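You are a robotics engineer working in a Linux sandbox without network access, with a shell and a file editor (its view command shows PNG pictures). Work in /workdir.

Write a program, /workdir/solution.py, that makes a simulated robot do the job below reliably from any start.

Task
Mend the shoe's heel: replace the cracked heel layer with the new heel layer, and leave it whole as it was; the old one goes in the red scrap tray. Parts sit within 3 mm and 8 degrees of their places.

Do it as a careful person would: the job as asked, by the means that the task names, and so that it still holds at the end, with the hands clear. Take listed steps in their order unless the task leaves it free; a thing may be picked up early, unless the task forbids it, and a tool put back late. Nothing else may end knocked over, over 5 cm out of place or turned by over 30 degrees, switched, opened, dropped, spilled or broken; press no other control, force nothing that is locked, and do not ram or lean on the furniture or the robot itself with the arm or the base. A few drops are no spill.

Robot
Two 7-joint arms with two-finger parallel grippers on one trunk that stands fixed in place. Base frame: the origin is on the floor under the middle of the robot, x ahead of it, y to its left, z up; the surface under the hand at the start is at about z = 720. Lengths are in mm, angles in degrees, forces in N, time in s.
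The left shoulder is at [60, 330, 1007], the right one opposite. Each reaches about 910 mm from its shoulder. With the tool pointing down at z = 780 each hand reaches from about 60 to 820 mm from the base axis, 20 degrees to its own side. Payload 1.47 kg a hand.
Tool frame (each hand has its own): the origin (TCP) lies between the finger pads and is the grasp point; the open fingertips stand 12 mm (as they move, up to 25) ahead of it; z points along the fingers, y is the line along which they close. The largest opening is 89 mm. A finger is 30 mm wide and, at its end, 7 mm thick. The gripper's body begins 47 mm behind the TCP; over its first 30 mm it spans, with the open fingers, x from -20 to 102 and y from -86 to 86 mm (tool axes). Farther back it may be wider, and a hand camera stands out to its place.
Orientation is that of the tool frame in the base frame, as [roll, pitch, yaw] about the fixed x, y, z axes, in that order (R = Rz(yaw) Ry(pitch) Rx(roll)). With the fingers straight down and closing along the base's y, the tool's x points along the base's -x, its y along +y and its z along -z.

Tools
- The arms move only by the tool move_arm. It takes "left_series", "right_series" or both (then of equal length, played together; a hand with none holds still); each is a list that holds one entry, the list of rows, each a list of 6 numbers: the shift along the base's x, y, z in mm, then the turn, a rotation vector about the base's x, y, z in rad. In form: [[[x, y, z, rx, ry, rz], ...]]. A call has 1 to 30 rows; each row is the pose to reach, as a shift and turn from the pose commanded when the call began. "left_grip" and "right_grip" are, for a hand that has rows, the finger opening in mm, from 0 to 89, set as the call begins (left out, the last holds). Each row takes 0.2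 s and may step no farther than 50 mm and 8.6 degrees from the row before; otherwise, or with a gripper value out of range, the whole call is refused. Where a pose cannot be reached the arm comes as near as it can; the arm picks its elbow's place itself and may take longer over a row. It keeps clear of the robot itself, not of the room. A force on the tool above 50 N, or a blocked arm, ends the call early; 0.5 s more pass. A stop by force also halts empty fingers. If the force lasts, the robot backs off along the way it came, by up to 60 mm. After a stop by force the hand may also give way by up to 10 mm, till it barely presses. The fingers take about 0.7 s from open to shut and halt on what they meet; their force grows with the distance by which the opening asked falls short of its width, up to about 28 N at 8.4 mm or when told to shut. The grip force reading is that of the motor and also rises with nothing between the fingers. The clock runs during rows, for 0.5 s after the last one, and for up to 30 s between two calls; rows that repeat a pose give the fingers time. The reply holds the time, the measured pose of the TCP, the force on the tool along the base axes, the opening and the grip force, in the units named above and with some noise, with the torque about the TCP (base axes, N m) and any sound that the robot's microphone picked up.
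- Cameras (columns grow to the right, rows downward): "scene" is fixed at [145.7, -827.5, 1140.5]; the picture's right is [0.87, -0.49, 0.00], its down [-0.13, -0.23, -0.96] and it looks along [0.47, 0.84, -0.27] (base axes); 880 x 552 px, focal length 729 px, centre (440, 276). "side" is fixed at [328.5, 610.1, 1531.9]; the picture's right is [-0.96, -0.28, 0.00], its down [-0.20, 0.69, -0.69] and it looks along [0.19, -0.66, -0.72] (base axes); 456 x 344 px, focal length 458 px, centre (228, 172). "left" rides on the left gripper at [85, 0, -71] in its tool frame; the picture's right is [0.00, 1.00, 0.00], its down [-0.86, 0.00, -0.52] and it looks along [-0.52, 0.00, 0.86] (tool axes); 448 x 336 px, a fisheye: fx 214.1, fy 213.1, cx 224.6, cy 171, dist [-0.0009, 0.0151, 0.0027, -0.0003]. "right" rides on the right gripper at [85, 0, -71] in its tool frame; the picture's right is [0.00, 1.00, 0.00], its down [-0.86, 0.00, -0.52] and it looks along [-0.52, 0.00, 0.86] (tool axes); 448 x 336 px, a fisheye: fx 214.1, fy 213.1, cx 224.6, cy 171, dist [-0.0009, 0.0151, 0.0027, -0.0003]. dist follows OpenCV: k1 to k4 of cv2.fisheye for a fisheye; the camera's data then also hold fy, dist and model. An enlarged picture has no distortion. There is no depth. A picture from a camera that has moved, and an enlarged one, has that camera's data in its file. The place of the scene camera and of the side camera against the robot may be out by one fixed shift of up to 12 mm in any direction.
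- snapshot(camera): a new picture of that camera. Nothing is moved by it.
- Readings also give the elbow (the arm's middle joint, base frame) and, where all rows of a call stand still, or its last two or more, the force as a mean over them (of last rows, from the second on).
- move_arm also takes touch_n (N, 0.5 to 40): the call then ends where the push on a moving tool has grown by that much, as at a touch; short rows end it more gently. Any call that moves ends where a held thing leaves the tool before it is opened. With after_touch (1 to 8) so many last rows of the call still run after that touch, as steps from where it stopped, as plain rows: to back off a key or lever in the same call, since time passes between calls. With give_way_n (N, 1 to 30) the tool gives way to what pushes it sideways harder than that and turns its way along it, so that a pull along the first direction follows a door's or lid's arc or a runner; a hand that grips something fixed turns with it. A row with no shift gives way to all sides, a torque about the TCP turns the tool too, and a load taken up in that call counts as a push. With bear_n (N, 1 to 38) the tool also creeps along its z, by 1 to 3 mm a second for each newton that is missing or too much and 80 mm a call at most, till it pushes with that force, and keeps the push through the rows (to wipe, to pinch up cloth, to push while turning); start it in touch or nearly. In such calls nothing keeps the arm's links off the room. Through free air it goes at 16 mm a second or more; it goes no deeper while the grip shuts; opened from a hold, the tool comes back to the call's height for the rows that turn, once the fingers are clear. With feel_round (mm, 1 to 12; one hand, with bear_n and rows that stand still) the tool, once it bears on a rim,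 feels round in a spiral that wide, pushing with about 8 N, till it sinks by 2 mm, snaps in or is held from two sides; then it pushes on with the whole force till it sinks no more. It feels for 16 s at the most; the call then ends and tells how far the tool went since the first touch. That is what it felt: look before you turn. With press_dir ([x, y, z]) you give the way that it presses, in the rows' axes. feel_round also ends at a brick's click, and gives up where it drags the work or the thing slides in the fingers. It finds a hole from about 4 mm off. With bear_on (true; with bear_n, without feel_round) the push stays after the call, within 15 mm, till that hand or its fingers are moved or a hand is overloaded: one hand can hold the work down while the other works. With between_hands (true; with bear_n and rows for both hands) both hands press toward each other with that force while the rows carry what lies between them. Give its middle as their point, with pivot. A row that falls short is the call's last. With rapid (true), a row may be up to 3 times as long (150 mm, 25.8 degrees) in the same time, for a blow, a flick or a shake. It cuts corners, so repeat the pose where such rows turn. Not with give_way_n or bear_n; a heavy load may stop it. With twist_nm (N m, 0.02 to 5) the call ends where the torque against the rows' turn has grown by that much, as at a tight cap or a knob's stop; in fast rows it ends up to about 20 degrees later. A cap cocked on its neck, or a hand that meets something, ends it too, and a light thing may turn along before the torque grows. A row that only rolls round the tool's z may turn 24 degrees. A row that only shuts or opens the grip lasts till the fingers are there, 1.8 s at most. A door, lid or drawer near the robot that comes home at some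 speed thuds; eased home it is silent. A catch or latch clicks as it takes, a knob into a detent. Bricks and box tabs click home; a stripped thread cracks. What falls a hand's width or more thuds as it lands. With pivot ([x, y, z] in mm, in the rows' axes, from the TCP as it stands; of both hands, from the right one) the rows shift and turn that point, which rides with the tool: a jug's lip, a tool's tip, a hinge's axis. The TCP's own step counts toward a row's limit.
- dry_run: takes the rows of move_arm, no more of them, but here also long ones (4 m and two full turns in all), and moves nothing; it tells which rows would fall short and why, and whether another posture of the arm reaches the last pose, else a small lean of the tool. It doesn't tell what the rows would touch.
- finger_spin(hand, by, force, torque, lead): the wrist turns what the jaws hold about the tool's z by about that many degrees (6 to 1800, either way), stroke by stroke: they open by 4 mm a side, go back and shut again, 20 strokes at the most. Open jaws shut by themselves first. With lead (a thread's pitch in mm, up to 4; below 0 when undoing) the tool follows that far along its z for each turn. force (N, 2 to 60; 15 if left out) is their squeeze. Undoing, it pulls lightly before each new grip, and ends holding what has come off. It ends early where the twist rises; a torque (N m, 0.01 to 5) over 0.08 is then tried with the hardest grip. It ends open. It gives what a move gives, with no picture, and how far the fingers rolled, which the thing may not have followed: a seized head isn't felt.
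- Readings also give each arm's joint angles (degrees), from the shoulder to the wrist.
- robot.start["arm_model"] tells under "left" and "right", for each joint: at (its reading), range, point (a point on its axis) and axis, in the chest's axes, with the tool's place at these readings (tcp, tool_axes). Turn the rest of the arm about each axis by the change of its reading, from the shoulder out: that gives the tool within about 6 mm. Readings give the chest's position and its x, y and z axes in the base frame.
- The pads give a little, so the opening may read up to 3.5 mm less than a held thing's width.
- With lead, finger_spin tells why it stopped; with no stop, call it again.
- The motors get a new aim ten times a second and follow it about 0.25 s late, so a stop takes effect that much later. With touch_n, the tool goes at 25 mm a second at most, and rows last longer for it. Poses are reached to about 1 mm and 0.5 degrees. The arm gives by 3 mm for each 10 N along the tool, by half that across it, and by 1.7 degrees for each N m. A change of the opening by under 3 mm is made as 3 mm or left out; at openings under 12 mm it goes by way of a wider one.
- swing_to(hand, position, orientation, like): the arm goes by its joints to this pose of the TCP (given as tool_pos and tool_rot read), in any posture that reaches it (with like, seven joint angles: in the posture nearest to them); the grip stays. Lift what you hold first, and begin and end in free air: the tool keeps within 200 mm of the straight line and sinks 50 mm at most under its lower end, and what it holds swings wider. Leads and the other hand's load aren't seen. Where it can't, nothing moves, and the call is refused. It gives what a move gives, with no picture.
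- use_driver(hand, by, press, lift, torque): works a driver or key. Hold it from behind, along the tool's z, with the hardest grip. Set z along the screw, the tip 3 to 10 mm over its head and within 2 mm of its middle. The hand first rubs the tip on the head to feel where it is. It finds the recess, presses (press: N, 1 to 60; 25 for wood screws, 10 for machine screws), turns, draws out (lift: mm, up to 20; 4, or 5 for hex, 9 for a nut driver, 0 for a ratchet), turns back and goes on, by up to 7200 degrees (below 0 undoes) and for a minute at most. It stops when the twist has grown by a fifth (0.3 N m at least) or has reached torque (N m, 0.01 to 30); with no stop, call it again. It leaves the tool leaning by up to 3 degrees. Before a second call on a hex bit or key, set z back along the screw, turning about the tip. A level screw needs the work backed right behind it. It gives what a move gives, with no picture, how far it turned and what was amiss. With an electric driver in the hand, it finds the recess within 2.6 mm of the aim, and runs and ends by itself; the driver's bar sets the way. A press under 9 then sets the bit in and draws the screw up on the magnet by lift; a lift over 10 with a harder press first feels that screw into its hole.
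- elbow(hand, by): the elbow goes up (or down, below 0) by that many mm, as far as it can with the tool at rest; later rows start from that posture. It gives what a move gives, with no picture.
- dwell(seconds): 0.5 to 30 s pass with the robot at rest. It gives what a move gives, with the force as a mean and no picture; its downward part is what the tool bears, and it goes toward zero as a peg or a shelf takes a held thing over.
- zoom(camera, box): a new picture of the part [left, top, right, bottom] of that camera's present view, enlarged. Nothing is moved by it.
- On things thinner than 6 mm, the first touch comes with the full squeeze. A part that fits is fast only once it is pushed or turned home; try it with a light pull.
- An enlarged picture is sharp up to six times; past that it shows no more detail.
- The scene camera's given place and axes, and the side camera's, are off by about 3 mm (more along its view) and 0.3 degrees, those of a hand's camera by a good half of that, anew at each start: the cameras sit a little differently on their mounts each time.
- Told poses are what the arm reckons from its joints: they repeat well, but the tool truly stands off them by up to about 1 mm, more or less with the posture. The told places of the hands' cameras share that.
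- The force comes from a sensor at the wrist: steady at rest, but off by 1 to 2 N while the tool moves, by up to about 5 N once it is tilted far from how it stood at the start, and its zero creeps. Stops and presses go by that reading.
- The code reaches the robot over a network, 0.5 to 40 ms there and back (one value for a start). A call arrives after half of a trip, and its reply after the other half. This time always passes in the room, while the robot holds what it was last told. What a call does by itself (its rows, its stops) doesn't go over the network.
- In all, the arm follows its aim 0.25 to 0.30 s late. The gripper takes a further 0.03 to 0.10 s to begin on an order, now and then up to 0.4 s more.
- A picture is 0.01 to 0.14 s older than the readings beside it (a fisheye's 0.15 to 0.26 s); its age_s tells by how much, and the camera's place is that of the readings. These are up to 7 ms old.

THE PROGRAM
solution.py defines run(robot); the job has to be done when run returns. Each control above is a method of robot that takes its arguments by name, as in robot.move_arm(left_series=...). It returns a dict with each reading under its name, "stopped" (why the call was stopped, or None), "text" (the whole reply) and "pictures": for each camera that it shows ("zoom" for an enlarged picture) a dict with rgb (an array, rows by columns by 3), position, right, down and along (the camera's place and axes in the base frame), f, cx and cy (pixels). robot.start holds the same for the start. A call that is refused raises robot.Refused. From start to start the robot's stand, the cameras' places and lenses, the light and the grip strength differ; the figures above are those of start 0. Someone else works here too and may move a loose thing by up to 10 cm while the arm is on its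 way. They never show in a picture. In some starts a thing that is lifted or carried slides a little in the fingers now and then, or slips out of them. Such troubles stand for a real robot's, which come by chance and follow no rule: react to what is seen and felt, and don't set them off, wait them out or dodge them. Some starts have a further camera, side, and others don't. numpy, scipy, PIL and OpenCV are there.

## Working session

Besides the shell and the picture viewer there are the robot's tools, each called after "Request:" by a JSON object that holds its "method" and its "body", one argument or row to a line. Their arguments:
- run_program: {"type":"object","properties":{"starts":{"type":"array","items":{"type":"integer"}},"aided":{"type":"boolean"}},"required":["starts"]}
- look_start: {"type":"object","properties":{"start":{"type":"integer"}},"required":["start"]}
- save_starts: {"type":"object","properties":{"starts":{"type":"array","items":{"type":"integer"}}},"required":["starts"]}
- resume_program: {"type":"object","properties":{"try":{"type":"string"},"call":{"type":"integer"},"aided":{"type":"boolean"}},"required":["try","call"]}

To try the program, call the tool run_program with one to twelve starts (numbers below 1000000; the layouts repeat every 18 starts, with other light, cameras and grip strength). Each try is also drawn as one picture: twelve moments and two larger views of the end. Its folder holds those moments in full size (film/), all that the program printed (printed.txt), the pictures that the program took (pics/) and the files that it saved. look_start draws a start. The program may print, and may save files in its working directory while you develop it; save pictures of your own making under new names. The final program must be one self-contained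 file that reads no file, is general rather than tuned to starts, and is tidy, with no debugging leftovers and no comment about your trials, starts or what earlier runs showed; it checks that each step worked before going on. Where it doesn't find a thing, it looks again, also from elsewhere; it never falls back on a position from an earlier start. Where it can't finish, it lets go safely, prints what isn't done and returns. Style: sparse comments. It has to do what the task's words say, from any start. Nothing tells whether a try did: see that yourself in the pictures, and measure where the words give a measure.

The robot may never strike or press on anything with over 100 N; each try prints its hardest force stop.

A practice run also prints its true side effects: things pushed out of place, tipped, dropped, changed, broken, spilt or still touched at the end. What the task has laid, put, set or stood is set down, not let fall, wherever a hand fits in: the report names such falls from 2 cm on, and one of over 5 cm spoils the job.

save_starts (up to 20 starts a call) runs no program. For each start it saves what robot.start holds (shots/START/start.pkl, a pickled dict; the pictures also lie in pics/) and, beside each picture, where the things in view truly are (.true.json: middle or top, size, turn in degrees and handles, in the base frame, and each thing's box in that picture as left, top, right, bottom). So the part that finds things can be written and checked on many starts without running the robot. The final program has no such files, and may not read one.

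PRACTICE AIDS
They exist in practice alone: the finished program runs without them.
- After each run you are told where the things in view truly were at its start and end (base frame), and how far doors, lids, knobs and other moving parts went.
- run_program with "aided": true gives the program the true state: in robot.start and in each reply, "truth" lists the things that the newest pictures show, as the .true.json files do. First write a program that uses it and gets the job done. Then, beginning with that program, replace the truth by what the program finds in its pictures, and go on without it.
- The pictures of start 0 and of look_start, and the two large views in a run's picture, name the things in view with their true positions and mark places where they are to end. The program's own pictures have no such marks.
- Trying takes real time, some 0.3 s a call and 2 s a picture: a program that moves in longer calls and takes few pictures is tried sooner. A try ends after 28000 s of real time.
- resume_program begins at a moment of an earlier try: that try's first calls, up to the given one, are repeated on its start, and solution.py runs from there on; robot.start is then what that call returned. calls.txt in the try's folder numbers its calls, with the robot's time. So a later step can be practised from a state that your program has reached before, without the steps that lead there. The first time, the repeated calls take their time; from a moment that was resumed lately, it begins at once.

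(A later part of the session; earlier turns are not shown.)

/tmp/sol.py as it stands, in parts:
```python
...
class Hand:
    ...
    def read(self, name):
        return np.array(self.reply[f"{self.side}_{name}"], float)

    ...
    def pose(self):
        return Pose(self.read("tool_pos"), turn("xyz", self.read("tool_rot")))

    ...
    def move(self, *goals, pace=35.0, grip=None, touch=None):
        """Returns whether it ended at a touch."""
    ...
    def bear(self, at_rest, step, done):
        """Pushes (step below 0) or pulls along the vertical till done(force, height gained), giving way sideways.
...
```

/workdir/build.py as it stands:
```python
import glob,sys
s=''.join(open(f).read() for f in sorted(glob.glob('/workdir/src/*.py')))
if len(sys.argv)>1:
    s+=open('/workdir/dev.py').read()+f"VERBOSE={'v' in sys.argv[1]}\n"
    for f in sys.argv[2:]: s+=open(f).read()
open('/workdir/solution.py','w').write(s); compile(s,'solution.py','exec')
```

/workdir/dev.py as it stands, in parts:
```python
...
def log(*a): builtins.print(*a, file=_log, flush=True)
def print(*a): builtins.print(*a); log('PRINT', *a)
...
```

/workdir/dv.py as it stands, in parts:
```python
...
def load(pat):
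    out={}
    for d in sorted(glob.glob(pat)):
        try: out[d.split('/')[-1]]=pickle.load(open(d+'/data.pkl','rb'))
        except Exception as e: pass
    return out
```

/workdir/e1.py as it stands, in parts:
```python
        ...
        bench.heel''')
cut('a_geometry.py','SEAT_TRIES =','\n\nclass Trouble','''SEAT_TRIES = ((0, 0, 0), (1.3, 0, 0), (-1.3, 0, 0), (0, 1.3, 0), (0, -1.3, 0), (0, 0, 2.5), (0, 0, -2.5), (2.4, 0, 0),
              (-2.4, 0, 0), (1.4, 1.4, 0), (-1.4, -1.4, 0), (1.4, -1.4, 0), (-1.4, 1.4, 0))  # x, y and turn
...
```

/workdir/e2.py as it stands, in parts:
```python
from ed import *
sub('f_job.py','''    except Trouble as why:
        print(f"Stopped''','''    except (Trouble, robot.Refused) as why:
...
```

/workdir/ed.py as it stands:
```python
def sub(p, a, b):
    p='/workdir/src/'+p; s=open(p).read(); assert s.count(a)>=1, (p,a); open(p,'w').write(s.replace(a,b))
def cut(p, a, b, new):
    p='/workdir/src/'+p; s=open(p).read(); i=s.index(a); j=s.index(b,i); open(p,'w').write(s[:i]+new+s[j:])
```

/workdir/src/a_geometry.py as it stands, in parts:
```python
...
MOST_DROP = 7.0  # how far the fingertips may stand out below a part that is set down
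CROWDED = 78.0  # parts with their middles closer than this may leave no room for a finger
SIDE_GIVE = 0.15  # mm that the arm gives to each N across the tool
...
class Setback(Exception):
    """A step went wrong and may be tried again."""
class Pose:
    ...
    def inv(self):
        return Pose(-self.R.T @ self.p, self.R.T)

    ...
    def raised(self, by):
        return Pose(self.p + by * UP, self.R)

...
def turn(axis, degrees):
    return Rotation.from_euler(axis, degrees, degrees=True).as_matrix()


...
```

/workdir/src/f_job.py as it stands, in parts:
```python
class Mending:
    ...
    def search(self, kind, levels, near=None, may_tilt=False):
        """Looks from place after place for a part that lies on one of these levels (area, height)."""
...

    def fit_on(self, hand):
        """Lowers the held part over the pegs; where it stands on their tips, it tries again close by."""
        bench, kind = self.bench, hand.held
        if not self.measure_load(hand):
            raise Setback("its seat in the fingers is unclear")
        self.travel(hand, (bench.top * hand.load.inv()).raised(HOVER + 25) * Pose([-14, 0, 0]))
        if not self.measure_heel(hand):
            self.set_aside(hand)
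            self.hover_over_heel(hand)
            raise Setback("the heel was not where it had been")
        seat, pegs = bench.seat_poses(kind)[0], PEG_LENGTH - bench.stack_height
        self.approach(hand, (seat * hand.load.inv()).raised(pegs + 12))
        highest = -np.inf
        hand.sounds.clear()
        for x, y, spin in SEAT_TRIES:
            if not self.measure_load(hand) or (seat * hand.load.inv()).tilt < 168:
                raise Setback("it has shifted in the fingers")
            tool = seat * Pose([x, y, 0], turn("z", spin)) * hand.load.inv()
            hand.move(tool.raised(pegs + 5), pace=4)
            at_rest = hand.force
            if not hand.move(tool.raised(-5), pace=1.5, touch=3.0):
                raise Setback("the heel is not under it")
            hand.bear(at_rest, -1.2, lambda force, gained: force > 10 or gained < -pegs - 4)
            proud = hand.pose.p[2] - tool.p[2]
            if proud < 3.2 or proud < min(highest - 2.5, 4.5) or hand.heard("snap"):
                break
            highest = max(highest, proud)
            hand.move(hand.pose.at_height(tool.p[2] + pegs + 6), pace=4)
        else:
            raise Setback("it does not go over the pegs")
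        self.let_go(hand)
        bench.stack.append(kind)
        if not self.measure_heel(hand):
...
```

```bash
cd /workdir && cat > snapstat.py <<'E'
import glob,re,sys,numpy as np
for run in sorted(glob.glob('runs/0[2-4]*')):
    try: L=open(run+'/log.txt').read().split('\n')
    except: continue
    ctx='';snaps=[];tz=[];seen_new=False
    for l in L:
        if l and not l.startswith(' '): ctx=l.split()[0]
        if 'snap' in l and 'heard' in l:
            f=re.search(r'F \[(.*?)\]',l); snaps.append(f"{ctx}:{f[1].split()[2]}")
        if l.startswith('  touch z'): tz.append(float(l.split()[-1]))
    if len(tz)>=3: print(run[5:],snaps,np.round(np.array(tz[1:])-tz[0],1))
E
python3 snapstat.py | awk '{printf "%s | ", $0; if (NR%2==0) print ""}' | cut -c1-220
```

```text
023_start20 ['touch_cap:17.7'] [1.  0.1] | 023_start21 ['touch_cap:22.8'] [ 1.2 -0.1] | 
023_start22 ['touch_cap:23.7'] [ 1.1 -0.1] | 027_start24 ['touch_cap:20.1'] [1. 0.] | 
027_start25 ['touch_cap:19.7'] [ 1.  -0.2] | 027_start26 ['touch_cap:24.5'] [ 1.  -0.1] | 
027_start27 ['touch_cap:22.5'] [1.5 0.1] | 027_start28 ['touch_cap:21.9'] [1.1 0.1] | 
027_start29 ['touch_cap:20.7'] [ 1.1 -0.1] | 027_start30 ['touch_cap:18.5'] [ 1.2 -0.1] | 
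027_start31 ['touch_cap:16.4'] [1.2 0.3] | 027_start32 ['touch_cap:21.4'] [1.3 0.1] | 
027_start33 ['touch_cap:20.'] [ 1.  -0.2] | 027_start34 ['touch_cap:16.8'] [1.4 0. ] | 
027_start35 ['touch_cap:13.4'] [ 1.2 -0.1] | 028_start0 ['touch_cap:14.8'] [ 1.4 -0.1] | 
028_start24 ['touch_cap:19.7'] [ 1.2 -0.1] | 028_start26 ['touch_cap:22.7'] [1.1 0.1] | 
028_start36 ['touch_cap:14.'] [1.3 0.2] | 028_start37 ['touch_cap:19.8'] [ 1.2 -0.2] | 
028_start38 ['touch_cap:21.3'] [1.2 0. ] | 028_start39 ['touch_cap:20.6'] [1.5 0.2] | 
028_start40 ['touch_cap:20.4'] [ 1.1 -0.2] | 028_start41 ['touch_cap:16.6'] [ 1.2 -0.1] | 
028_start42 ['touch_cap:20.9'] [1.1 0. ] | 028_start43 ['fit_on:2.4'] [0. 0.] | 
028_start44 ['fit_on:1.1'] [0. 0.] | 030_start45 ['touch_cap:22.7'] [ 1.  -0.2] | 
030_start46 ['touch_cap:24.9'] [ 1.3 -0.1] | 030_start48 ['fit_on:2.5'] [0.  0.1] | 
030_start51 ['touch_cap:17.5'] [1.3 0. ] | 030_start54 ['touch_cap:19.4'] [1.5 0. ] | 
033_start55 ['fit_on:4.6'] [0. 0.] | 033_start56 ['touch_cap:23.5'] [1.3 0.2] | 
033_start57 ['touch_cap:23.3'] [1.3 0. ] | 033_start58 ['touch_cap:15.3'] [1.2 0.1] | 
033_start60 ['touch_cap:21.1'] [1.1 0. ] | 033_start61 ['touch_cap:17.'] [ 0.9 -0.3] | 
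033_start62 ['touch_cap:25.'] [ 1.1 -0.3] | 033_start63 ['touch_cap:13.7'] [ 1.2 -0.1] | 
033_start64 ['touch_cap:17.6'] [ 1.1 -0.1] | 034_start59 ['touch_cap:15.2'] [ 1.2 -0.2] | 
034_start65 ['touch_cap:21.3'] [ 1.2 -0.2] | 034_start66 ['touch_cap:14.3'] [1.3 0.1] | 
034_start67 ['touch_cap:13.5'] [1.  0.1] | 034_start69 ['touch_cap:12.6'] [1.1 0.2] | 
034_start70 ['touch_cap:16.7'] [1.  0.2] | 034_start71 ['touch_cap:21.7'] [1.2 0. ] | 
036_start71 ['touch_cap:21.4'] [1.2 0.1] | 036_start73 ['touch_cap:19.9'] [1.4 0.1] | 
036_start74 ['touch_cap:18.'] [ 1.1 -0.1] | 036_start75 ['fit_on:1.7'] [0.1 0. ] | 
036_start76 ['touch_cap:23.'] [1.3 0.3] | 036_start77 ['fit_on:4.6'] [ 0.  -0.3] | 
036_start78 ['touch_cap:22.4'] [ 1.1 -0.2] | 037_start72 ['touch_cap:15.9'] [ 1.  -0.2] | 
037_start79 ['touch_cap:15.7'] [ 1.1 -0.2] | 037_start80 ['touch_cap:21.4'] [1.  0.2] | 
037_start81 ['touch_cap:16.8'] [1.5 0.1] | 037_start82 ['touch_cap:16.4'] [1.1 0. ] | 
037_start84 ['touch_cap:16.6'] [ 0.9 -0.3] | 037_start85 ['touch_cap:18.3'] [1.2 0. ] | 
041_start83 ['touch_cap:20.5'] [ 0.8 -0.3] | 041_start87 ['touch_cap:17.7'] [1.3 0.1] | 
041_start88 ['touch_cap:13.9'] [ 1.1 -0.1] | 041_start89 ['touch_cap:18.5'] [ 1.2 -0.3] | 
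041_start90 ['touch_cap:14.8'] [ 1.1 -0.1] | 041_start91 ['touch_cap:16.6'] [1.2 0.3] | 
041_start92 ['touch_cap:17.7'] [0.9 0. ] | 042_start89 ['touch_cap:20.3'] [1.4 0.2] | 
042_start93 ['touch_cap:15.'] [1.2 0. ] | 042_start94 ['touch_cap:19.'] [ 1.4 -0.1] | 
042_start95 ['touch_cap:22.5'] [ 1.1 -0.1] | 042_start96 ['touch_cap:15.2'] [1.3 0. ] | 
042_start97 ['touch_cap:18.9'] [ 1.2 -0.1] | 044_start103 ['let_go:-0.1'] [1.1 1.1] | 
```

```bash
cd /workdir && cat > solution.py <<'E'
import numpy as np
np.set_printoptions(suppress=True, precision=1)
def run(robot):
    def mv(d, n=3, **k):
        r = robot.move_arm(left_series=[[[*d, 0, 0, 0]] * n], **k)
        print(np.array(r['left_tool_pos']), np.array(r['left_ft_force']), r['left_grip_width'], [l for l in r['text'].split('\n') if l.startswith('heard')], (r['stopped'] or '')[:30])
        return r
    def truth():
        for t in robot.snapshot(camera='left').get('truth', []):
            if 'cap' in t['name'] or 'new' in t['name']: print(t)
    truth()
    for i in range(22):
        r = mv([0, 0, -1.3])
        if r['left_ft_force'][2] > 42: break
    truth()
    mv([0, 0, 1.3 * (i + 1)])
    mv([0, 0, 20])
    truth()
E
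```

```text
(no output)
```

Request:
{"method": "resume_program", "body": {
  "try": "044_start103",
  "call": 171,
  "aided": true
}}

```text
start 103: the program ran to its end; ended at 263 s after 23 calls; force stops 0; side effects: none; picture: runs/045_start103/film.png
truly, at the start (base frame, mm): new heel layer middle [440.0, 201.0, 741.0], turned -82.0 degrees; black rubber heel cap middle [460.0, 68.0, 864.0], turned -90.0 degrees; cracked heel layer middle [460.0, 68.0, 854.0], turned -90.0 degrees; heel scrap top [410.0, -240.0, 734.0], turned -90.0 degrees; brown shoe on its stand middle [460.0, -20.0, 797.0], turned -90.0 degrees; red scrap tray middle [410.0, -240.0, 744.0], turned -90.0 degrees
truly, at the end (base frame, mm): new heel layer middle [461.0, 67.0, 854.0], turned -90.0 degrees; black rubber heel cap middle [461.0, 67.0, 866.0], turned -90.0 degrees; cracked heel layer middle [411.0, -242.0, 738.0], turned -75.0 degrees; heel scrap top [410.0, -240.0, 734.0], turned -90.0 degrees; brown shoe on its stand middle [461.0, -20.0, 797.0], turned -90.0 degrees; green work board middle [410.0, 0.0, 728.0], turned -90.0 degrees; red scrap tray middle [410.0, -240.0, 744.0], turned -90.0 degrees; white wipe middle [773.0, 108.0, 749.0], its own corners [[765.0, 186.0, 746.0], [707.0, 43.0, 720.0], [821.0, 21.0, 720.0], [790.0, 180.0, 744.0]], 58% lying open; cream brush cup middle [610.0, -370.0, 768.0], turned -90.0 degrees; yellow tape roll middle [780.0, 152.0, 735.0], turned -50.0 degrees; pale blue toothbrush middle [715.0, 291.0, 727.0], turned 95.0 degrees; steel dish for used swabs middle [600.0, -500.0, 729.0], turned -2.0 degrees; yellow hand brush middle [820.0, 262.0, 732.0], turned -73.0 degrees
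{'name': 'new heel layer', 'centre': [460.0, 67.0, 854.0], 'size': [56.0, 58.0, 9.0], 'yaw': -90.0, 'tilt': 0, 'foot_top_z': [850.0, 859.0]}
{'name': 'black rubber heel cap', 'centre': [460.0, 67.0, 866.0], 'size': [56.0, 58.0, 10.0], 'yaw': -89.0, 'tilt': 0, 'foot_top_z': [861.0, 871.0]}
[460.   65.4 894.6] [-0.2  0.1  2.6] 0.0 [] 
[460.   65.4 894.6] [-1.1  0.9  4.5] 0.0 [] 
[460.   65.4 894.5] [-2.8  2.   8.5] 0.0 [] 
[460.1  65.4 894.4] [-3.6  2.5 10.1] 0.0 [] 
[460.1  65.3 894.3] [-4.5  3.  12.3] 0.0 [] 
[460.1  65.3 894.3] [-5.2  3.6 14.3] 0.0 [] 
[460.2  65.3 894.2] [-6.9  4.9 17.9] 0.0 [] 
[460.2  65.3 894.2] [-7.6  5.1 19.8] 0.0 [] 
[460.4  65.1 894.2] [-8.4  5.8 21.8] 0.0 [] 
[460.4  65.1 894.2] [-9.2  6.6 23.5] 0.0 [] 
[460.5  65.1 894.1] [-10.9   7.7  27.3] 0.0 [] 
[460.5  65.  894.1] [-9.6  7.  28.4] 0.0 [] 
[460.5  65.  894.1] [-10.1   7.4  30.1] 0.0 [] 
[460.6  65.  894.1] [-11.1   8.4  32.1] 0.0 [] 
[460.7  64.9 894. ] [-12.6   9.1  35.9] 0.0 [] 
[460.8  64.9 894. ] [-13.3   9.9  37.8] 0.0 [] 
[460.9  64.8 894. ] [-14.3  10.4  39.7] 0.0 [] 
[461.   64.8 893.9] [-15.8  11.5  43.5] 0.0 [] 
{'name': 'new heel layer', 'centre': [461.0, 67.0, 854.0], 'size': [56.0, 58.0, 9.0], 'yaw': -90.0, 'tilt': 0, 'foot_top_z': [850.0, 859.0]}
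{'name': 'black rubber heel cap', 'centre': [461.0, 67.0, 865.0], 'size': [56.0, 58.0, 10.0], 'yaw': -90.0, 'tilt': 0, 'foot_top_z': [860.0, 870.0]}
[460.1  65.3 894.9] [ 0.6 -0.4  0.7] 0.0 [] 
[460.3  65.6 914.8] [ 0.1 -0.3 -0.1] 0.0 [] 
{'name': 'new heel layer', 'centre': [461.0, 67.0, 854.0], 'size': [56.0, 58.0, 9.0], 'yaw': -90.0, 'tilt': 0, 'foot_top_z': [850.0, 859.0]}
{'name': 'black rubber heel cap', 'centre': [461.0, 67.0, 866.0], 'size': [56.0, 58.0, 10.0], 'yaw': -90.0, 'tilt': 0, 'foot_top_z': [861.0, 871.0]}
```

```bash
cd /workdir && cat > solution.py <<'E'
import numpy as np
np.set_printoptions(suppress=True, precision=1)
def run(robot):
    def mv(d, n=3, **k):
        r = robot.move_arm(left_series=[[[*d, 0, 0, 0]] * n], **k)
        print(np.array(r['left_tool_pos']), np.array(r['left_ft_force']), r['left_grip_width'], [l for l in r['text'].split('\n') if l.startswith('heard')], (r['stopped'] or '')[:30])
        return r
    def truth():
        for t in robot.snapshot(camera='left').get('truth', []):
            if 'cap' in t['name']: print(t['centre'], t['foot_top_z'])
    truth()
    mv([0, 0, 0], 6, left_grip=45.0)
    z0 = None
    for i in range(10):
        r = mv([0, 0, 1.3])
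        z0 = z0 or r['left_tool_pos'][2]
        if r['left_ft_force'][2] < -7 or r['left_tool_pos'][2] > z0 + 4: break
    truth()
    mv([0, 0, -1.3 * (i + 1)])
    mv([0, 0, 0], 6, left_grip=68.0)
    truth()
E
```

```text
(no output)
```

Request:
{"method": "resume_program", "body": {
  "try": "044_start103",
  "call": 149,
  "aided": true
}}

```text
start 103: the program ran to its end; ended at 218 s after 9 calls; force stops 0; side effects: none; picture: runs/046_start103/film.png
truly, at the start (base frame, mm): new heel layer middle [440.0, 201.0, 741.0], turned -82.0 degrees; black rubber heel cap middle [460.0, 68.0, 864.0], turned -90.0 degrees; cracked heel layer middle [460.0, 68.0, 854.0], turned -90.0 degrees; heel scrap top [410.0, -240.0, 734.0], turned -90.0 degrees; brown shoe on its stand middle [460.0, -20.0, 797.0], turned -90.0 degrees; red scrap tray middle [410.0, -240.0, 744.0], turned -90.0 degrees
truly, at the end (base frame, mm): new heel layer middle [460.0, 67.0, 854.0], turned -89.0 degrees; black rubber heel cap middle [460.0, 67.0, 866.0], turned -89.0 degrees; cracked heel layer middle [411.0, -242.0, 738.0], turned -75.0 degrees; heel scrap top [410.0, -240.0, 734.0], turned -90.0 degrees; brown shoe on its stand middle [460.0, -20.0, 797.0], turned -90.0 degrees; green work board middle [410.0, 0.0, 728.0], turned -90.0 degrees; red scrap tray middle [410.0, -240.0, 744.0], turned -90.0 degrees; white wipe middle [773.0, 108.0, 749.0], its own corners [[765.0, 186.0, 746.0], [707.0, 43.0, 720.0], [821.0, 21.0, 720.0], [790.0, 180.0, 744.0]], 58% lying open; yellow tape roll middle [780.0, 152.0, 735.0], turned -50.0 degrees; cream brush cup middle [610.0, -370.0, 768.0], turned -90.0 degrees; pale blue toothbrush middle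 [715.0, 291.0, 727.0], turned 95.0 degrees; steel dish for used swabs middle [600.0, -500.0, 729.0], turned -2.0 degrees; yellow hand brush middle [820.0, 262.0, 732.0], turned -73.0 degrees
[460.0, 67.0, 866.0] [861.0, 871.0]
[460.2  62.8 884.4] [ 0.3 -0.2  0. ] 58.0 [] 
[460.2  62.8 884.4] [ 0.8 -0.6 -2.6] 58.0 [] 
[460.2  62.9 884.4] [ 1.  -0.9 -5.8] 58.0 [] 
[460.2  62.9 884.5] [ 1.6 -0.9 -9.2] 58.0 [] 
[460.0, 67.0, 866.0] [861.0, 871.0]
[460.2  62.9 884.4] [-1.1  0.4  0. ] 58.0 [] 
[460.2  62.9 884.4] [-0.1 -0.3 -0.1] 67.6 [] 
[460.0, 67.0, 866.0] [861.0, 871.0]
```

```bash
cd /workdir && python3 build.py && for s in 028_start43 028_start44 030_start48 033_start55 036_start75 036_start77; do echo $s; grep -B1 -A1 "heard: snap" runs/$s/log.txt | grep "bear\|snap" | cut -c1-220; done
```

```text
028_start43
   #132 t196.6 l [509.9 113.4 883.8] F [1.2 0.9 2.4] w 58.0 28.0 ['heard: snap'] 
  bear -1.2 -0.1/0.0 -0.1/0.0 1.9/-0.2 4.2/-0.3 6.1/-0.4 1.9/-3.6 4.5/-4.1 6.4/-4.1 8.2/-4.1 9.2/-4.1 10.5/-4.1 -> [509.9 113.5 883.3] [0.7 0.2 0.3]
028_start44
   #153 t209.9 l [460.   61.  883.8] F [ 1.3 -0.6  1.1] w 58.1 27.8 ['heard: snap'] 
  bear -1.2 0.0/0.0 0.1/0.2 2.3/0.0 4.4/-0.2 6.5/-0.3 1.1/-4.4 2.8/-4.4 5.2/-4.4 8.8/-4.4 10.9/-4.4 -> [460.1  60.9 883.8] [ 0.2 -0.6  1. ]
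030_start48
   #239 t317.8 l [459.6  63.5 884.1] F [ 2.4 -0.4  2.5] w 58.1 28.2 ['heard: snap'] 
  bear -1.2 -0.2/0.0 -0.3/0.2 2.3/0.0 4.4/-0.3 6.4/-0.5 8.2/-0.9 3.0/-4.6 5.1/-4.6 8.8/-4.6 9.6/-4.6 11.4/-4.6 -> [459.7  63.5 884.1] [ 0.3 -0.3  1. ]
033_start55
   #255 t350.6 l [510.  113.6 883.7] F [-1.8  0.1  4.6] w 58.0 27.7 ['heard: snap'] 
  bear -1.2 0.4/0.0 0.4/0.0 2.6/-0.2 4.5/-0.4 6.3/-0.5 8.2/-0.6 9.9/-0.8 5.1/-4.4 7.5/-4.4 9.2/-4.4 10.3/-4.4 -> [510.1 113.5 883.7] [-0.1 -0.2  0.7]
036_start75
   #206 t287.9 l [509.9  62.6 883.7] F [-1.2  1.6  1.7] w 58.1 27.3 ['heard: snap'] 
  bear -1.2 0.3/0.0 0.1/0.0 2.9/0.0 4.7/-0.2 6.3/-0.4 2.2/-4.1 4.5/-4.1 6.1/-4.1 6.9/-4.1 8.7/-4.1 10.5/-4.1 -> [509.9  62.6 883.7] [ 0.1 -0.2  0.5]
036_start77
   #241 t323.3 l [462.7  67.1 884.5] F [-1.2 -0.9  4.6] w 56.0 27.3 ['heard: snap'] 
  bear -1.2 0.4/0.0 0.4/0.0 2.2/-0.1 4.6/-0.4 6.3/-0.6 8.0/-0.9 4.6/-4.7 5.7/-4.6 8.8/-4.7 10.5/-4.7 -> [462.8  67.1 884.5] [ 1.  -0.3  1.1]
```

```bash
cd /workdir && cat > e3.py <<'E'
from ed import *
sub('f_job.py','''            tool = seat * Pose([x, y, 0], turn("z", spin)) * hand.load.inv()
            hand.move(tool.raised(pegs + 5), pace=4)
            at_rest = hand.force
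            if not hand.move(tool.raised(-5), pace=1.5, touch=3.0):
                raise Setback("the heel is not under it")
            hand.bear(at_rest, -1.2, lambda force, gained: force > 10 or gained < -pegs - 4)
            proud = hand.pose.p[2] - tool.p[2]
''','''            tool = seat * Pose([x, y, 0], turn("z", spin)) * hand.load.inv()
            proud = self.lower_on_pegs(hand, tool, pegs)
''')
sub('f_job.py','''    def fit_on(self, hand):
''','''    def lower_on_pegs(self, hand, tool, pegs):
        """Returns how far above its seat the part stops. The cap is not pushed home while the fingers hold it."""
        def enough(force, gained):
            on_catch = hand.held == "cap" and hand.pose.p[2] < tool.p[2] + 2.4
            return force > (4 if on_catch else 10) or gained < -pegs - 4

        hand.move(tool.raised(pegs + 5), pace=4)
        at_rest = hand.force
        if not hand.move(tool.raised(-5), pace=1.5, touch=3.0):
            raise Setback("the heel is not under it")
        hand.bear(at_rest, -1.2, enough)
        return hand.pose.p[2] - tool.p[2]

    def fit_on(self, hand):
''')
E
python3 e3.py && cat > x_proud.py <<'E'
_lop = Mending.lower_on_pegs
def _lop2(self, hand, tool, pegs):
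    r = _lop(self, hand, tool, pegs); log('  proud', hand.held, round(r, 1)); return r
Mending.lower_on_pegs = _lop2
E
python3 build.py q x_proud.py; awk 'length>120' src/*.py
```

```text
(no output)
```

Request:
{"method": "run_program", "body": {
  "starts": [103,43,44,35,69,28],
  "aided": true
}}

```text
start 103: the program ran to its end; ended at 226 s after 157 calls; force stops 0; side effects: none; picture: runs/047_start103/film.png
truly, at the start (base frame, mm): new heel layer middle [440.0, 201.0, 741.0], turned -82.0 degrees; black rubber heel cap middle [460.0, 68.0, 864.0], turned -90.0 degrees; cracked heel layer middle [460.0, 68.0, 854.0], turned -90.0 degrees; heel scrap top [410.0, -240.0, 734.0], turned -90.0 degrees; brown shoe on its stand middle [460.0, -20.0, 797.0], turned -90.0 degrees; red scrap tray middle [410.0, -240.0, 744.0], turned -90.0 degrees
truly, at the end (base frame, mm): new heel layer middle [460.0, 67.0, 854.0], turned -90.0 degrees; black rubber heel cap middle [460.0, 68.0, 864.0], turned -90.0 degrees; cracked heel layer middle [412.0, -242.0, 738.0], turned -75.0 degrees; heel scrap top [410.0, -240.0, 734.0], turned -90.0 degrees; red scrap tray middle [410.0, -240.0, 744.0], turned -90.0 degrees; cream brush cup middle [610.0, -370.0, 768.0], turned -90.0 degrees; brown shoe on its stand middle [460.0, -20.0, 797.0], turned -90.0 degrees; steel dish for used swabs middle [600.0, -500.0, 729.0], turned -2.0 degrees
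The heel is mended.

start 43: the program ran to its end; ended at 247 s after 173 calls; force stops 0; side effects: none; picture: runs/047_start43/film.png
truly, at the start (base frame, mm): new heel layer middle [490.0, 251.0, 741.0], turned -82.0 degrees; black rubber heel cap middle [510.0, 118.0, 864.0], turned -90.0 degrees; cracked heel layer middle [510.0, 118.0, 854.0], turned -90.0 degrees; heel scrap top [460.0, -190.0, 734.0], turned -90.0 degrees; brown shoe on its stand middle [510.0, 30.0, 797.0], turned -90.0 degrees; red scrap tray middle [460.0, -190.0, 744.0], turned -90.0 degrees; green work board middle [460.0, 50.0, 728.0], turned -90.0 degrees; cream brush cup middle [660.0, -320.0, 768.0], turned -90.0 degrees
truly, at the end (base frame, mm): new heel layer middle [511.0, 118.0, 854.0], turned -90.0 degrees; black rubber heel cap middle [510.0, 118.0, 864.0], turned -90.0 degrees; cracked heel layer middle [462.0, -195.0, 738.0], turned 90.0 degrees; heel scrap top [460.0, -190.0, 734.0], turned -90.0 degrees; red scrap tray middle [460.0, -190.0, 744.0], turned -90.0 degrees; cream brush cup middle [660.0, -320.0, 768.0], turned -90.0 degrees; brown shoe on its stand middle [510.0, 30.0, 797.0], turned -90.0 degrees; steel dish for used swabs middle [650.0, -450.0, 729.0], turned -2.0 degrees; green work board middle [460.0, 50.0, 728.0], turned -90.0 degrees
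The heel is mended.

start 44: the program ran to its end; ended at 250 s after 173 calls; force stops 0; side effects: none; picture: runs/047_start44/film.png
truly, at the start (base frame, mm): new heel layer middle [440.0, 201.0, 741.0], turned -82.0 degrees; black rubber heel cap middle [460.0, 68.0, 864.0], turned -90.0 degrees; cracked heel layer middle [460.0, 68.0, 854.0], turned -90.0 degrees; heel scrap top [410.0, -240.0, 734.0], turned -90.0 degrees; brown shoe on its stand middle [460.0, -20.0, 797.0], turned -90.0 degrees; red scrap tray middle [410.0, -240.0, 744.0], turned -90.0 degrees; green work board middle [410.0, 0.0, 728.0], turned -90.0 degrees
truly, at the end (base frame, mm): new heel layer middle [460.0, 68.0, 854.0], turned -90.0 degrees; black rubber heel cap middle [460.0, 68.0, 864.0], turned -90.0 degrees; cracked heel layer middle [411.0, -242.0, 738.0], turned 90.0 degrees; heel scrap top [410.0, -240.0, 734.0], turned -90.0 degrees; red scrap tray middle [410.0, -240.0, 744.0], turned -90.0 degrees; cream brush cup middle [610.0, -370.0, 768.0], turned -90.0 degrees; brown shoe on its stand middle [460.0, -20.0, 797.0], turned -90.0 degrees; steel dish for used swabs middle [600.0, -500.0, 729.0], turned -2.0 degrees
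The heel is mended.

start 35: the program ran to its end; ended at 238 s after 162 calls; force stops 0; side effects: none; picture: runs/047_start35/film.png
truly, at the start (base frame, mm): new heel layer middle [440.0, 201.0, 741.0], turned -82.0 degrees; black rubber heel cap middle [460.0, 68.0, 864.0], turned -90.0 degrees; cracked heel layer middle [460.0, 68.0, 854.0], turned -90.0 degrees; heel scrap top [410.0, -240.0, 734.0], turned -90.0 degrees; brown shoe on its stand middle [460.0, -19.0, 797.0], turned -90.0 degrees; red scrap tray middle [410.0, -240.0, 744.0], turned -90.0 degrees; green work board middle [410.0, 0.0, 728.0], turned -90.0 degrees; cream brush cup middle [610.0, -370.0, 768.0], turned -90.0 degrees
truly, at the end (base frame, mm): new heel layer middle [461.0, 68.0, 854.0], turned -90.0 degrees; black rubber heel cap middle [460.0, 68.0, 864.0], turned -90.0 degrees; cracked heel layer middle [416.0, -246.0, 738.0], turned 89.0 degrees; heel scrap top [410.0, -240.0, 734.0], turned -90.0 degrees; red scrap tray middle [410.0, -240.0, 744.0], turned -90.0 degrees; cream brush cup middle [610.0, -370.0, 768.0], turned -90.0 degrees; brown shoe on its stand middle [460.0, -20.0, 797.0], turned -90.0 degrees; steel dish for used swabs middle [600.0, -500.0, 729.0], turned -2.0 degrees
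The heel is mended.

start 69: the program ran to its end; ended at 277 s after 199 calls; force stops 0; side effects: none; picture: runs/047_start69/film.png
truly, at the start (base frame, mm): new heel layer middle [440.0, 201.0, 741.0], turned -82.0 degrees; black rubber heel cap middle [460.0, 68.0, 864.0], turned -90.0 degrees; cracked heel layer middle [460.0, 68.0, 854.0], turned -90.0 degrees; heel scrap top [410.0, -240.0, 734.0], turned -90.0 degrees; brown shoe on its stand middle [460.0, -19.0, 797.0], turned -90.0 degrees; red scrap tray middle [410.0, -240.0, 744.0], turned -90.0 degrees; green work board middle [410.0, 0.0, 728.0], turned -90.0 degrees
truly, at the end (base frame, mm): new heel layer middle [461.0, 67.0, 854.0], turned -90.0 degrees; black rubber heel cap middle [460.0, 68.0, 864.0], turned -90.0 degrees; cracked heel layer middle [412.0, -242.0, 738.0], turned 90.0 degrees; heel scrap top [410.0, -240.0, 734.0], turned -90.0 degrees; red scrap tray middle [410.0, -240.0, 744.0], turned -90.0 degrees; cream brush cup middle [610.0, -370.0, 768.0], turned -90.0 degrees; brown shoe on its stand middle [460.0, -20.0, 797.0], turned -90.0 degrees; steel dish for used swabs middle [600.0, -500.0, 729.0], turned -2.0 degrees
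The heel is mended.

start 28: the program ran to its end; ended at 250 s after 173 calls; force stops 0; side effects: none; picture: runs/047_start28/film.png
truly, at the start (base frame, mm): new heel layer middle [440.0, 201.0, 741.0], turned -82.0 degrees; black rubber heel cap middle [460.0, 68.0, 864.0], turned -90.0 degrees; cracked heel layer middle [460.0, 68.0, 854.0], turned -90.0 degrees; heel scrap top [410.0, -240.0, 734.0], turned -90.0 degrees; brown shoe on its stand middle [460.0, -20.0, 797.0], turned -90.0 degrees; red scrap tray middle [410.0, -240.0, 744.0], turned -90.0 degrees; green work board middle [410.0, 0.0, 728.0], turned -90.0 degrees
truly, at the end (base frame, mm): new heel layer middle [460.0, 68.0, 854.0], turned -90.0 degrees; black rubber heel cap middle [460.0, 68.0, 864.0], turned -90.0 degrees; cracked heel layer middle [412.0, -242.0, 738.0], turned 90.0 degrees; heel scrap top [410.0, -240.0, 734.0], turned -90.0 degrees; red scrap tray middle [410.0, -240.0, 744.0], turned -90.0 degrees; cream brush cup middle [610.0, -370.0, 768.0], turned -90.0 degrees; brown shoe on its stand middle [460.0, -20.0, 797.0], turned -90.0 degrees; steel dish for used swabs middle [600.0, -500.0, 729.0], turned -2.0 degrees
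The heel is mended.
```

```bash
cd /workdir && for d in runs/047_*; do echo "== $d"; grep -B1 "proud cap" $d/log.txt | grep -v "^--" | cut -c1-150; done; python3 snapstat.py | grep ^047; python3 build.py && cp solution.py bak/clean_ctx6b.py && grep -c "development\|truth" solution.py
```

```text
== runs/047_start103
  bear -1.2 0.3/0.0 0.1/0.0 2.5/-0.1 4.9/-0.2 -> [460.3  64.1 884.5] [ 0.1 -0.1  1.3]
  proud cap 2.6
== runs/047_start28
  bear -1.2 0.6/0.0 0.7/0.0 2.9/0.0 4.8/-0.1 6.7/-0.1 9.1/-0.1 11.1/-0.1 -> [461.6  63.7 890.3] [ 0.  -0.1  0.6]
  proud cap 6.0
  bear -1.2 0.1/0.0 0.5/0.2 2.4/0.0 0.0/-1.9 1.4/-2.4 4.6/-2.4 -> [460.3  62.9 886.3] [0.1 0.2 0.9]
  proud cap 2.1
== runs/047_start35
  bear -1.2 1.2/0.0 0.9/0.0 2.8/-0.2 5.0/-0.3 -> [459.8  63.4 884.4] [-0.9 -2.6  1.7]
  proud cap 1.4
== runs/047_start43
  bear -1.2 -0.2/0.0 -0.4/0.0 2.1/-0.1 4.2/-0.4 5.9/-0.7 11.5/-3.6 -> [510.  113.1 884. ] [-1.1  2.3 -1.2]
  proud cap 0.9
== runs/047_start44
  bear -1.2 0.7/0.0 0.6/0.0 3.0/-0.1 4.8/-0.1 6.5/-0.1 9.7/-0.1 11.0/-0.2 -> [461.2  63.4 887.1] [0.  0.3 1. ]
  proud cap 5.9
  bear -1.2 0.1/0.0 -0.1/0.1 2.4/0.0 4.5/-0.3 6.4/-0.6 4.0/-2.9 4.6/-2.9 -> [459.8  63.3 883.2] [-0.3 -0.1  1. ]
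  proud cap 1.5
== runs/047_start69
  bear -1.2 0.6/0.0 0.4/0.0 2.7/0.0 4.5/-0.1 6.4/-0.1 7.8/-0.1 11.5/-0.1 -> [460.5  61.7 888.7] [ 0.4 -0.2  0.9]
  proud cap 6.4
  bear -1.2 1.0/0.0 0.4/0.0 2.8/-0.1 5.0/-0.1 6.7/-0.1 9.6/-0.1 11.5/-0.1 -> [460.6  60.2 888.6] [ 0.2 -0.4  0.9]
  proud cap 6.2
  bear -1.2 0.0/0.0 -0.1/0.3 1.9/-0.1 0.5/-1.8 2.8/-1.9 5.2/-2.0 -> [460.6  63.7 884.6] [0.1 0.2 1.3]
  proud cap 2.0
047_start103 ['touch_cap:13.1'] [1.1 0. ]
047_start28 ['touch_cap:20.6'] [ 1.2 -0.2]
047_start35 ['touch_cap:14.2'] [ 1.  -0.1]
047_start43 ['fit_on:12.1'] [0.2 0.1]
047_start44 ['touch_cap:15.9'] [1.2 0. ]
047_start69 ['touch_cap:11.8'] [1.5 0.2]
0
```

```bash
cd /workdir && cat > e4.py <<'E'
from ed import *
sub('f_job.py','tool.p[2] + 2.4','tool.p[2] + OVER_PEGS')
sub('f_job.py','if proud < 3.2 or','if proud < OVER_PEGS or')
sub('a_geometry.py','CROWDED = 78.0','OVER_PEGS = 3.2  # a part this near its seat has the pegs in its holes\nCROWDED = 78.0')
E
python3 e4.py && python3 build.py && awk 'length>120' solution.py; grep -n "OVER_PEGS" solution.py; cp solution.py bak/clean_ctx6c.py; rm -rf bak/src_ctx6; cp -r src bak/src_ctx6
```

```text
37:OVER_PEGS = 3.2  # a part this near its seat has the pegs in its holes
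1266:            on_catch = hand.held == "cap" and hand.pose.p[2] < tool.p[2] + OVER_PEGS
1295:            if proud < OVER_PEGS or proud < min(highest - 2.5, 4.5) or hand.heard("snap"):
```

Request:
{"method": "run_program", "body": {
  "starts": [112,113,114,115,116,117,118,119,120,121,122,123]
}}

```text
start 112: the program ran to its end; ended at 241 s after 163 calls; force stops 0; side effects: none; picture: runs/048_start112/film.png
truly, at the start (base frame, mm): new heel layer middle [490.0, 251.0, 741.0], turned -82.0 degrees; black rubber heel cap middle [510.0, 118.0, 864.0], turned -90.0 degrees; cracked heel layer middle [510.0, 118.0, 854.0], turned -90.0 degrees; heel scrap top [460.0, -190.0, 734.0], turned -90.0 degrees; brown shoe on its stand middle [510.0, 30.0, 797.0], turned -90.0 degrees; red scrap tray middle [460.0, -190.0, 744.0], turned -90.0 degrees
truly, at the end (base frame, mm): new heel layer middle [511.0, 118.0, 854.0], turned -90.0 degrees; black rubber heel cap middle [510.0, 118.0, 864.0], turned -90.0 degrees; cracked heel layer middle [463.0, -195.0, 738.0], turned 91.0 degrees; heel scrap top [460.0, -190.0, 734.0], turned -90.0 degrees; red scrap tray middle [460.0, -190.0, 744.0], turned -90.0 degrees; cream brush cup middle [660.0, -320.0, 768.0], turned -90.0 degrees; brown shoe on its stand middle [510.0, 30.0, 797.0], turned -90.0 degrees; steel dish for used swabs middle [650.0, -450.0, 729.0], turned -2.0 degrees; green work board middle [460.0, 50.0, 728.0], turned -90.0 degrees
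The heel is mended.

start 113: the program ran to its end; ended at 235 s after 166 calls; force stops 0; side effects: none; picture: runs/048_start113/film.png
truly, at the start (base frame, mm): new heel layer middle [440.0, 201.0, 741.0], turned -82.0 degrees; black rubber heel cap middle [460.0, 68.0, 864.0], turned -90.0 degrees; cracked heel layer middle [460.0, 68.0, 854.0], turned -90.0 degrees; heel scrap top [410.0, -240.0, 734.0], turned -90.0 degrees; brown shoe on its stand middle [460.0, -20.0, 797.0], turned -90.0 degrees; green work board middle [410.0, 0.0, 728.0], turned -90.0 degrees; red scrap tray middle [410.0, -240.0, 744.0], turned -90.0 degrees
truly, at the end (base frame, mm): new heel layer middle [461.0, 68.0, 854.0], turned -90.0 degrees; black rubber heel cap middle [460.0, 68.0, 864.0], turned -90.0 degrees; cracked heel layer middle [410.0, -242.0, 738.0], turned -90.0 degrees; heel scrap top [410.0, -240.0, 734.0], turned -90.0 degrees; red scrap tray middle [410.0, -240.0, 744.0], turned -90.0 degrees; cream brush cup middle [610.0, -370.0, 768.0], turned -90.0 degrees; brown shoe on its stand middle [460.0, -20.0, 797.0], turned -90.0 degrees; steel dish for used swabs middle [600.0, -500.0, 729.0], turned -2.0 degrees
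The heel is mended.

start 114: the program ran to its end; ended at 239 s after 162 calls; force stops 0; side effects: none; picture: runs/048_start114/film.png
truly, at the start (base frame, mm): new heel layer middle [490.0, 201.0, 741.0], turned -82.0 degrees; black rubber heel cap middle [510.0, 68.0, 864.0], turned -90.0 degrees; cracked heel layer middle [510.0, 68.0, 854.0], turned -90.0 degrees; heel scrap top [460.0, -240.0, 734.0], turned -90.0 degrees; red scrap tray middle [460.0, -240.0, 744.0], turned -90.0 degrees; brown shoe on its stand middle [510.0, -20.0, 797.0], turned -90.0 degrees; green work board middle [460.0, 0.0, 728.0], turned -90.0 degrees; cream brush cup middle [660.0, -370.0, 768.0], turned -90.0 degrees
truly, at the end (base frame, mm): new heel layer middle [511.0, 68.0, 854.0], turned -90.0 degrees; black rubber heel cap middle [510.0, 68.0, 864.0], turned -90.0 degrees; cracked heel layer middle [463.0, -245.0, 738.0], turned 90.0 degrees; heel scrap top [460.0, -240.0, 734.0], turned -90.0 degrees; red scrap tray middle [460.0, -240.0, 744.0], turned -90.0 degrees; cream brush cup middle [660.0, -370.0, 768.0], turned -90.0 degrees; brown shoe on its stand middle [510.0, -20.0, 797.0], turned -90.0 degrees
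The heel is mended.

start 115: the program ran to its end; ended at 232 s after 160 calls; force stops 0; side effects: none; picture: runs/048_start115/film.png
truly, at the start (base frame, mm): new heel layer middle [490.0, 251.0, 741.0], turned -82.0 degrees; black rubber heel cap middle [510.0, 118.0, 864.0], turned -90.0 degrees; cracked heel layer middle [510.0, 118.0, 854.0], turned -90.0 degrees; heel scrap top [460.0, -190.0, 734.0], turned -90.0 degrees; brown shoe on its stand middle [510.0, 30.0, 797.0], turned -90.0 degrees; red scrap tray middle [460.0, -190.0, 744.0], turned -90.0 degrees; green work board middle [460.0, 50.0, 728.0], turned -90.0 degrees
truly, at the end (base frame, mm): new heel layer middle [510.0, 117.0, 854.0], turned -90.0 degrees; black rubber heel cap middle [510.0, 118.0, 864.0], turned -90.0 degrees; cracked heel layer middle [461.0, -191.0, 738.0], turned 90.0 degrees; heel scrap top [460.0, -190.0, 734.0], turned -90.0 degrees; red scrap tray middle [460.0, -190.0, 744.0], turned -90.0 degrees; cream brush cup middle [660.0, -320.0, 768.0], turned -90.0 degrees; brown shoe on its stand middle [510.0, 30.0, 797.0], turned -90.0 degrees; steel dish for used swabs middle [650.0, -450.0, 729.0], turned -2.0 degrees; green work board middle [460.0, 50.0, 728.0], turned -90.0 degrees
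The heel is mended.

start 116: the program ran to its end; ended at 228 s after 165 calls; force stops 0; side effects: none; picture: runs/048_start116/film.png
truly, at the start (base frame, mm): new heel layer middle [440.0, 201.0, 741.0], turned -82.0 degrees; black rubber heel cap middle [460.0, 68.0, 864.0], turned -90.0 degrees; cracked heel layer middle [460.0, 68.0, 854.0], turned -90.0 degrees; heel scrap top [410.0, -240.0, 734.0], turned -90.0 degrees; brown shoe on its stand middle [460.0, -20.0, 797.0], turned -90.0 degrees; red scrap tray middle [410.0, -240.0, 744.0], turned -90.0 degrees; green work board middle [410.0, 0.0, 728.0], turned -90.0 degrees
truly, at the end (base frame, mm): new heel layer middle [461.0, 67.0, 854.0], turned -90.0 degrees; black rubber heel cap middle [460.0, 68.0, 864.0], turned -90.0 degrees; cracked heel layer middle [411.0, -243.0, 738.0], turned -75.0 degrees; heel scrap top [410.0, -240.0, 734.0], turned -90.0 degrees; red scrap tray middle [410.0, -240.0, 744.0], turned -90.0 degrees; cream brush cup middle [610.0, -370.0, 768.0], turned -90.0 degrees; brown shoe on its stand middle [460.0, -20.0, 797.0], turned -90.0 degrees; steel dish for used swabs middle [600.0, -500.0, 729.0], turned -2.0 degrees
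The heel is mended.

start 117: the program ran to its end; ended at 235 s after 168 calls; force stops 0; side effects: none; picture: runs/048_start117/film.png
truly, at the start (base frame, mm): new heel layer middle [440.0, 201.0, 741.0], turned -82.0 degrees; black rubber heel cap middle [460.0, 68.0, 864.0], turned -90.0 degrees; cracked heel layer middle [460.0, 68.0, 854.0], turned -90.0 degrees; heel scrap top [410.0, -240.0, 734.0], turned -90.0 degrees; brown shoe on its stand middle [460.0, -20.0, 797.0], turned -90.0 degrees; red scrap tray middle [410.0, -240.0, 744.0], turned -90.0 degrees; green work board middle [410.0, 0.0, 728.0], turned -90.0 degrees
truly, at the end (base frame, mm): new heel layer middle [461.0, 68.0, 854.0], turned -90.0 degrees; black rubber heel cap middle [460.0, 68.0, 864.0], turned -90.0 degrees; cracked heel layer middle [414.0, -243.0, 738.0], turned -75.0 degrees; heel scrap top [410.0, -240.0, 734.0], turned -90.0 degrees; red scrap tray middle [410.0, -240.0, 744.0], turned -90.0 degrees; cream brush cup middle [610.0, -370.0, 768.0], turned -90.0 degrees; brown shoe on its stand middle [460.0, -20.0, 797.0], turned -90.0 degrees; steel dish for used swabs middle [600.0, -500.0, 729.0], turned -2.0 degrees
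The heel is mended.

start 118: the program ran to its end; ended at 228 s after 159 calls; force stops 0; side effects: none; picture: runs/048_start118/film.png
truly, at the start (base frame, mm): new heel layer middle [440.0, 201.0, 741.0], turned -82.0 degrees; black rubber heel cap middle [460.0, 68.0, 864.0], turned -90.0 degrees; cracked heel layer middle [460.0, 68.0, 854.0], turned -90.0 degrees; heel scrap top [410.0, -240.0, 734.0], turned -90.0 degrees; brown shoe on its stand middle [460.0, -20.0, 797.0], turned -90.0 degrees; red scrap tray middle [410.0, -240.0, 744.0], turned -90.0 degrees; green work board middle [410.0, 0.0, 728.0], turned -90.0 degrees; cream brush cup middle [610.0, -370.0, 768.0], turned -90.0 degrees
truly, at the end (base frame, mm): new heel layer middle [460.0, 68.0, 854.0], turned -90.0 degrees; black rubber heel cap middle [460.0, 68.0, 864.0], turned -90.0 degrees; cracked heel layer middle [411.0, -244.0, 738.0], turned -75.0 degrees; heel scrap top [410.0, -240.0, 734.0], turned -90.0 degrees; red scrap tray middle [410.0, -240.0, 744.0], turned -90.0 degrees; cream brush cup middle [610.0, -370.0, 768.0], turned -90.0 degrees; brown shoe on its stand middle [460.0, -20.0, 797.0], turned -90.0 degrees; steel dish for used swabs middle [600.0, -500.0, 729.0], turned -2.0 degrees
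The heel is mended.

start 119: the program ran to its end; ended at 235 s after 170 calls; force stops 0; side effects: none; picture: runs/048_start119/film.png
truly, at the start (base frame, mm): new heel layer middle [440.0, 201.0, 741.0], turned -82.0 degrees; black rubber heel cap middle [460.0, 68.0, 864.0], turned -90.0 degrees; cracked heel layer middle [460.0, 68.0, 854.0], turned -90.0 degrees; heel scrap top [410.0, -240.0, 734.0], turned -90.0 degrees; brown shoe on its stand middle [460.0, -20.0, 797.0], turned -90.0 degrees; green work board middle [410.0, 0.0, 728.0], turned -90.0 degrees; red scrap tray middle [410.0, -240.0, 744.0], turned -90.0 degrees
truly, at the end (base frame, mm): new heel layer middle [460.0, 67.0, 854.0], turned -90.0 degrees; black rubber heel cap middle [460.0, 68.0, 864.0], turned -90.0 degrees; cracked heel layer middle [413.0, -242.0, 738.0], turned -75.0 degrees; heel scrap top [410.0, -240.0, 734.0], turned -90.0 degrees; red scrap tray middle [410.0, -240.0, 744.0], turned -90.0 degrees; cream brush cup middle [610.0, -370.0, 768.0], turned -90.0 degrees; brown shoe on its stand middle [460.0, -20.0, 797.0], turned -90.0 degrees; steel dish for used swabs middle [600.0, -500.0, 729.0], turned -2.0 degrees
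The heel is mended.

start 120: the program ran to its end; ended at 234 s after 159 calls; force stops 0; side effects: none; picture: runs/048_start120/film.png
truly, at the start (base frame, mm): new heel layer middle [440.0, 201.0, 741.0], turned -82.0 degrees; black rubber heel cap middle [460.0, 68.0, 864.0], turned -90.0 degrees; cracked heel layer middle [460.0, 68.0, 854.0], turned -90.0 degrees; heel scrap top [410.0, -240.0, 734.0], turned -90.0 degrees; brown shoe on its stand middle [460.0, -19.0, 797.0], turned -90.0 degrees; red scrap tray middle [410.0, -240.0, 744.0], turned -90.0 degrees; green work board middle [410.0, 0.0, 728.0], turned -90.0 degrees
truly, at the end (base frame, mm): new heel layer middle [460.0, 68.0, 854.0], turned -89.0 degrees; black rubber heel cap middle [460.0, 68.0, 864.0], turned -90.0 degrees; cracked heel layer middle [412.0, -244.0, 738.0], turned -74.0 degrees; heel scrap top [410.0, -240.0, 734.0], turned -90.0 degrees; red scrap tray middle [410.0, -240.0, 744.0], turned -90.0 degrees; cream brush cup middle [610.0, -370.0, 768.0], turned -90.0 degrees; brown shoe on its stand middle [460.0, -20.0, 797.0], turned -90.0 degrees; steel dish for used swabs middle [600.0, -500.0, 729.0], turned -2.0 degrees
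The heel is mended.

start 121: the program ran to its end; ended at 242 s after 163 calls; force stops 0; side effects: none; picture: runs/048_start121/film.png
truly, at the start (base frame, mm): new heel layer middle [440.0, 201.0, 741.0], turned -82.0 degrees; black rubber heel cap middle [460.0, 68.0, 864.0], turned -90.0 degrees; cracked heel layer middle [460.0, 68.0, 854.0], turned -90.0 degrees; heel scrap top [410.0, -240.0, 734.0], turned -90.0 degrees; brown shoe on its stand middle [460.0, -19.0, 797.0], turned -90.0 degrees; red scrap tray middle [410.0, -240.0, 744.0], turned -90.0 degrees; green work board middle [410.0, 0.0, 728.0], turned -90.0 degrees
truly, at the end (base frame, mm): new heel layer middle [461.0, 68.0, 854.0], turned -90.0 degrees; black rubber heel cap middle [460.0, 68.0, 864.0], turned -90.0 degrees; cracked heel layer middle [413.0, -242.0, 738.0], turned 91.0 degrees; heel scrap top [410.0, -240.0, 734.0], turned -90.0 degrees; red scrap tray middle [410.0, -240.0, 744.0], turned -90.0 degrees; cream brush cup middle [610.0, -370.0, 768.0], turned -90.0 degrees; brown shoe on its stand middle [460.0, -20.0, 797.0], turned -90.0 degrees; steel dish for used swabs middle [600.0, -500.0, 729.0], turned -2.0 degrees
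The heel is mended.

start 122: the program ran to its end; ended at 230 s after 159 calls; force stops 0; side effects: none; picture: runs/048_start122/film.png
truly, at the start (base frame, mm): new heel layer middle [440.0, 201.0, 741.0], turned -82.0 degrees; black rubber heel cap middle [460.0, 68.0, 864.0], turned -90.0 degrees; cracked heel layer middle [460.0, 68.0, 854.0], turned -90.0 degrees; heel scrap top [410.0, -240.0, 734.0], turned -90.0 degrees; brown shoe on its stand middle [460.0, -20.0, 797.0], turned -90.0 degrees; red scrap tray middle [410.0, -240.0, 744.0], turned -90.0 degrees; green work board middle [410.0, 0.0, 728.0], turned -90.0 degrees
truly, at the end (base frame, mm): new heel layer middle [460.0, 68.0, 854.0], turned -90.0 degrees; black rubber heel cap middle [460.0, 68.0, 864.0], turned -90.0 degrees; cracked heel layer middle [412.0, -241.0, 738.0], turned -75.0 degrees; heel scrap top [410.0, -240.0, 734.0], turned -90.0 degrees; red scrap tray middle [410.0, -240.0, 744.0], turned -90.0 degrees; cream brush cup middle [610.0, -370.0, 768.0], turned -90.0 degrees; brown shoe on its stand middle [460.0, -20.0, 797.0], turned -90.0 degrees; steel dish for used swabs middle [600.0, -500.0, 729.0], turned -2.0 degrees
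The heel is mended.

start 123: the program ran to its end; ended at 240 s after 163 calls; force stops 0; side effects: none; picture: runs/048_start123/film.png
truly, at the start (base frame, mm): new heel layer middle [440.0, 201.0, 741.0], turned -82.0 degrees; black rubber heel cap middle [460.0, 68.0, 864.0], turned -90.0 degrees; cracked heel layer middle [460.0, 68.0, 854.0], turned -90.0 degrees; heel scrap top [410.0, -240.0, 734.0], turned -90.0 degrees; brown shoe on its stand middle [460.0, -20.0, 797.0], turned -90.0 degrees; red scrap tray middle [410.0, -240.0, 744.0], turned -90.0 degrees; green work board middle [410.0, 0.0, 728.0], turned -90.0 degrees
truly, at the end (base frame, mm): new heel layer middle [461.0, 67.0, 854.0], turned -90.0 degrees; black rubber heel cap middle [460.0, 68.0, 864.0], turned -90.0 degrees; cracked heel layer middle [414.0, -245.0, 738.0], turned 91.0 degrees; heel scrap top [410.0, -240.0, 734.0], turned -90.0 degrees; red scrap tray middle [410.0, -240.0, 744.0], turned -90.0 degrees; cream brush cup middle [610.0, -370.0, 768.0], turned -90.0 degrees; brown shoe on its stand middle [460.0, -20.0, 797.0], turned -90.0 degrees; steel dish for used swabs middle [600.0, -500.0, 729.0], turned -2.0 degrees
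The heel is mended.
```

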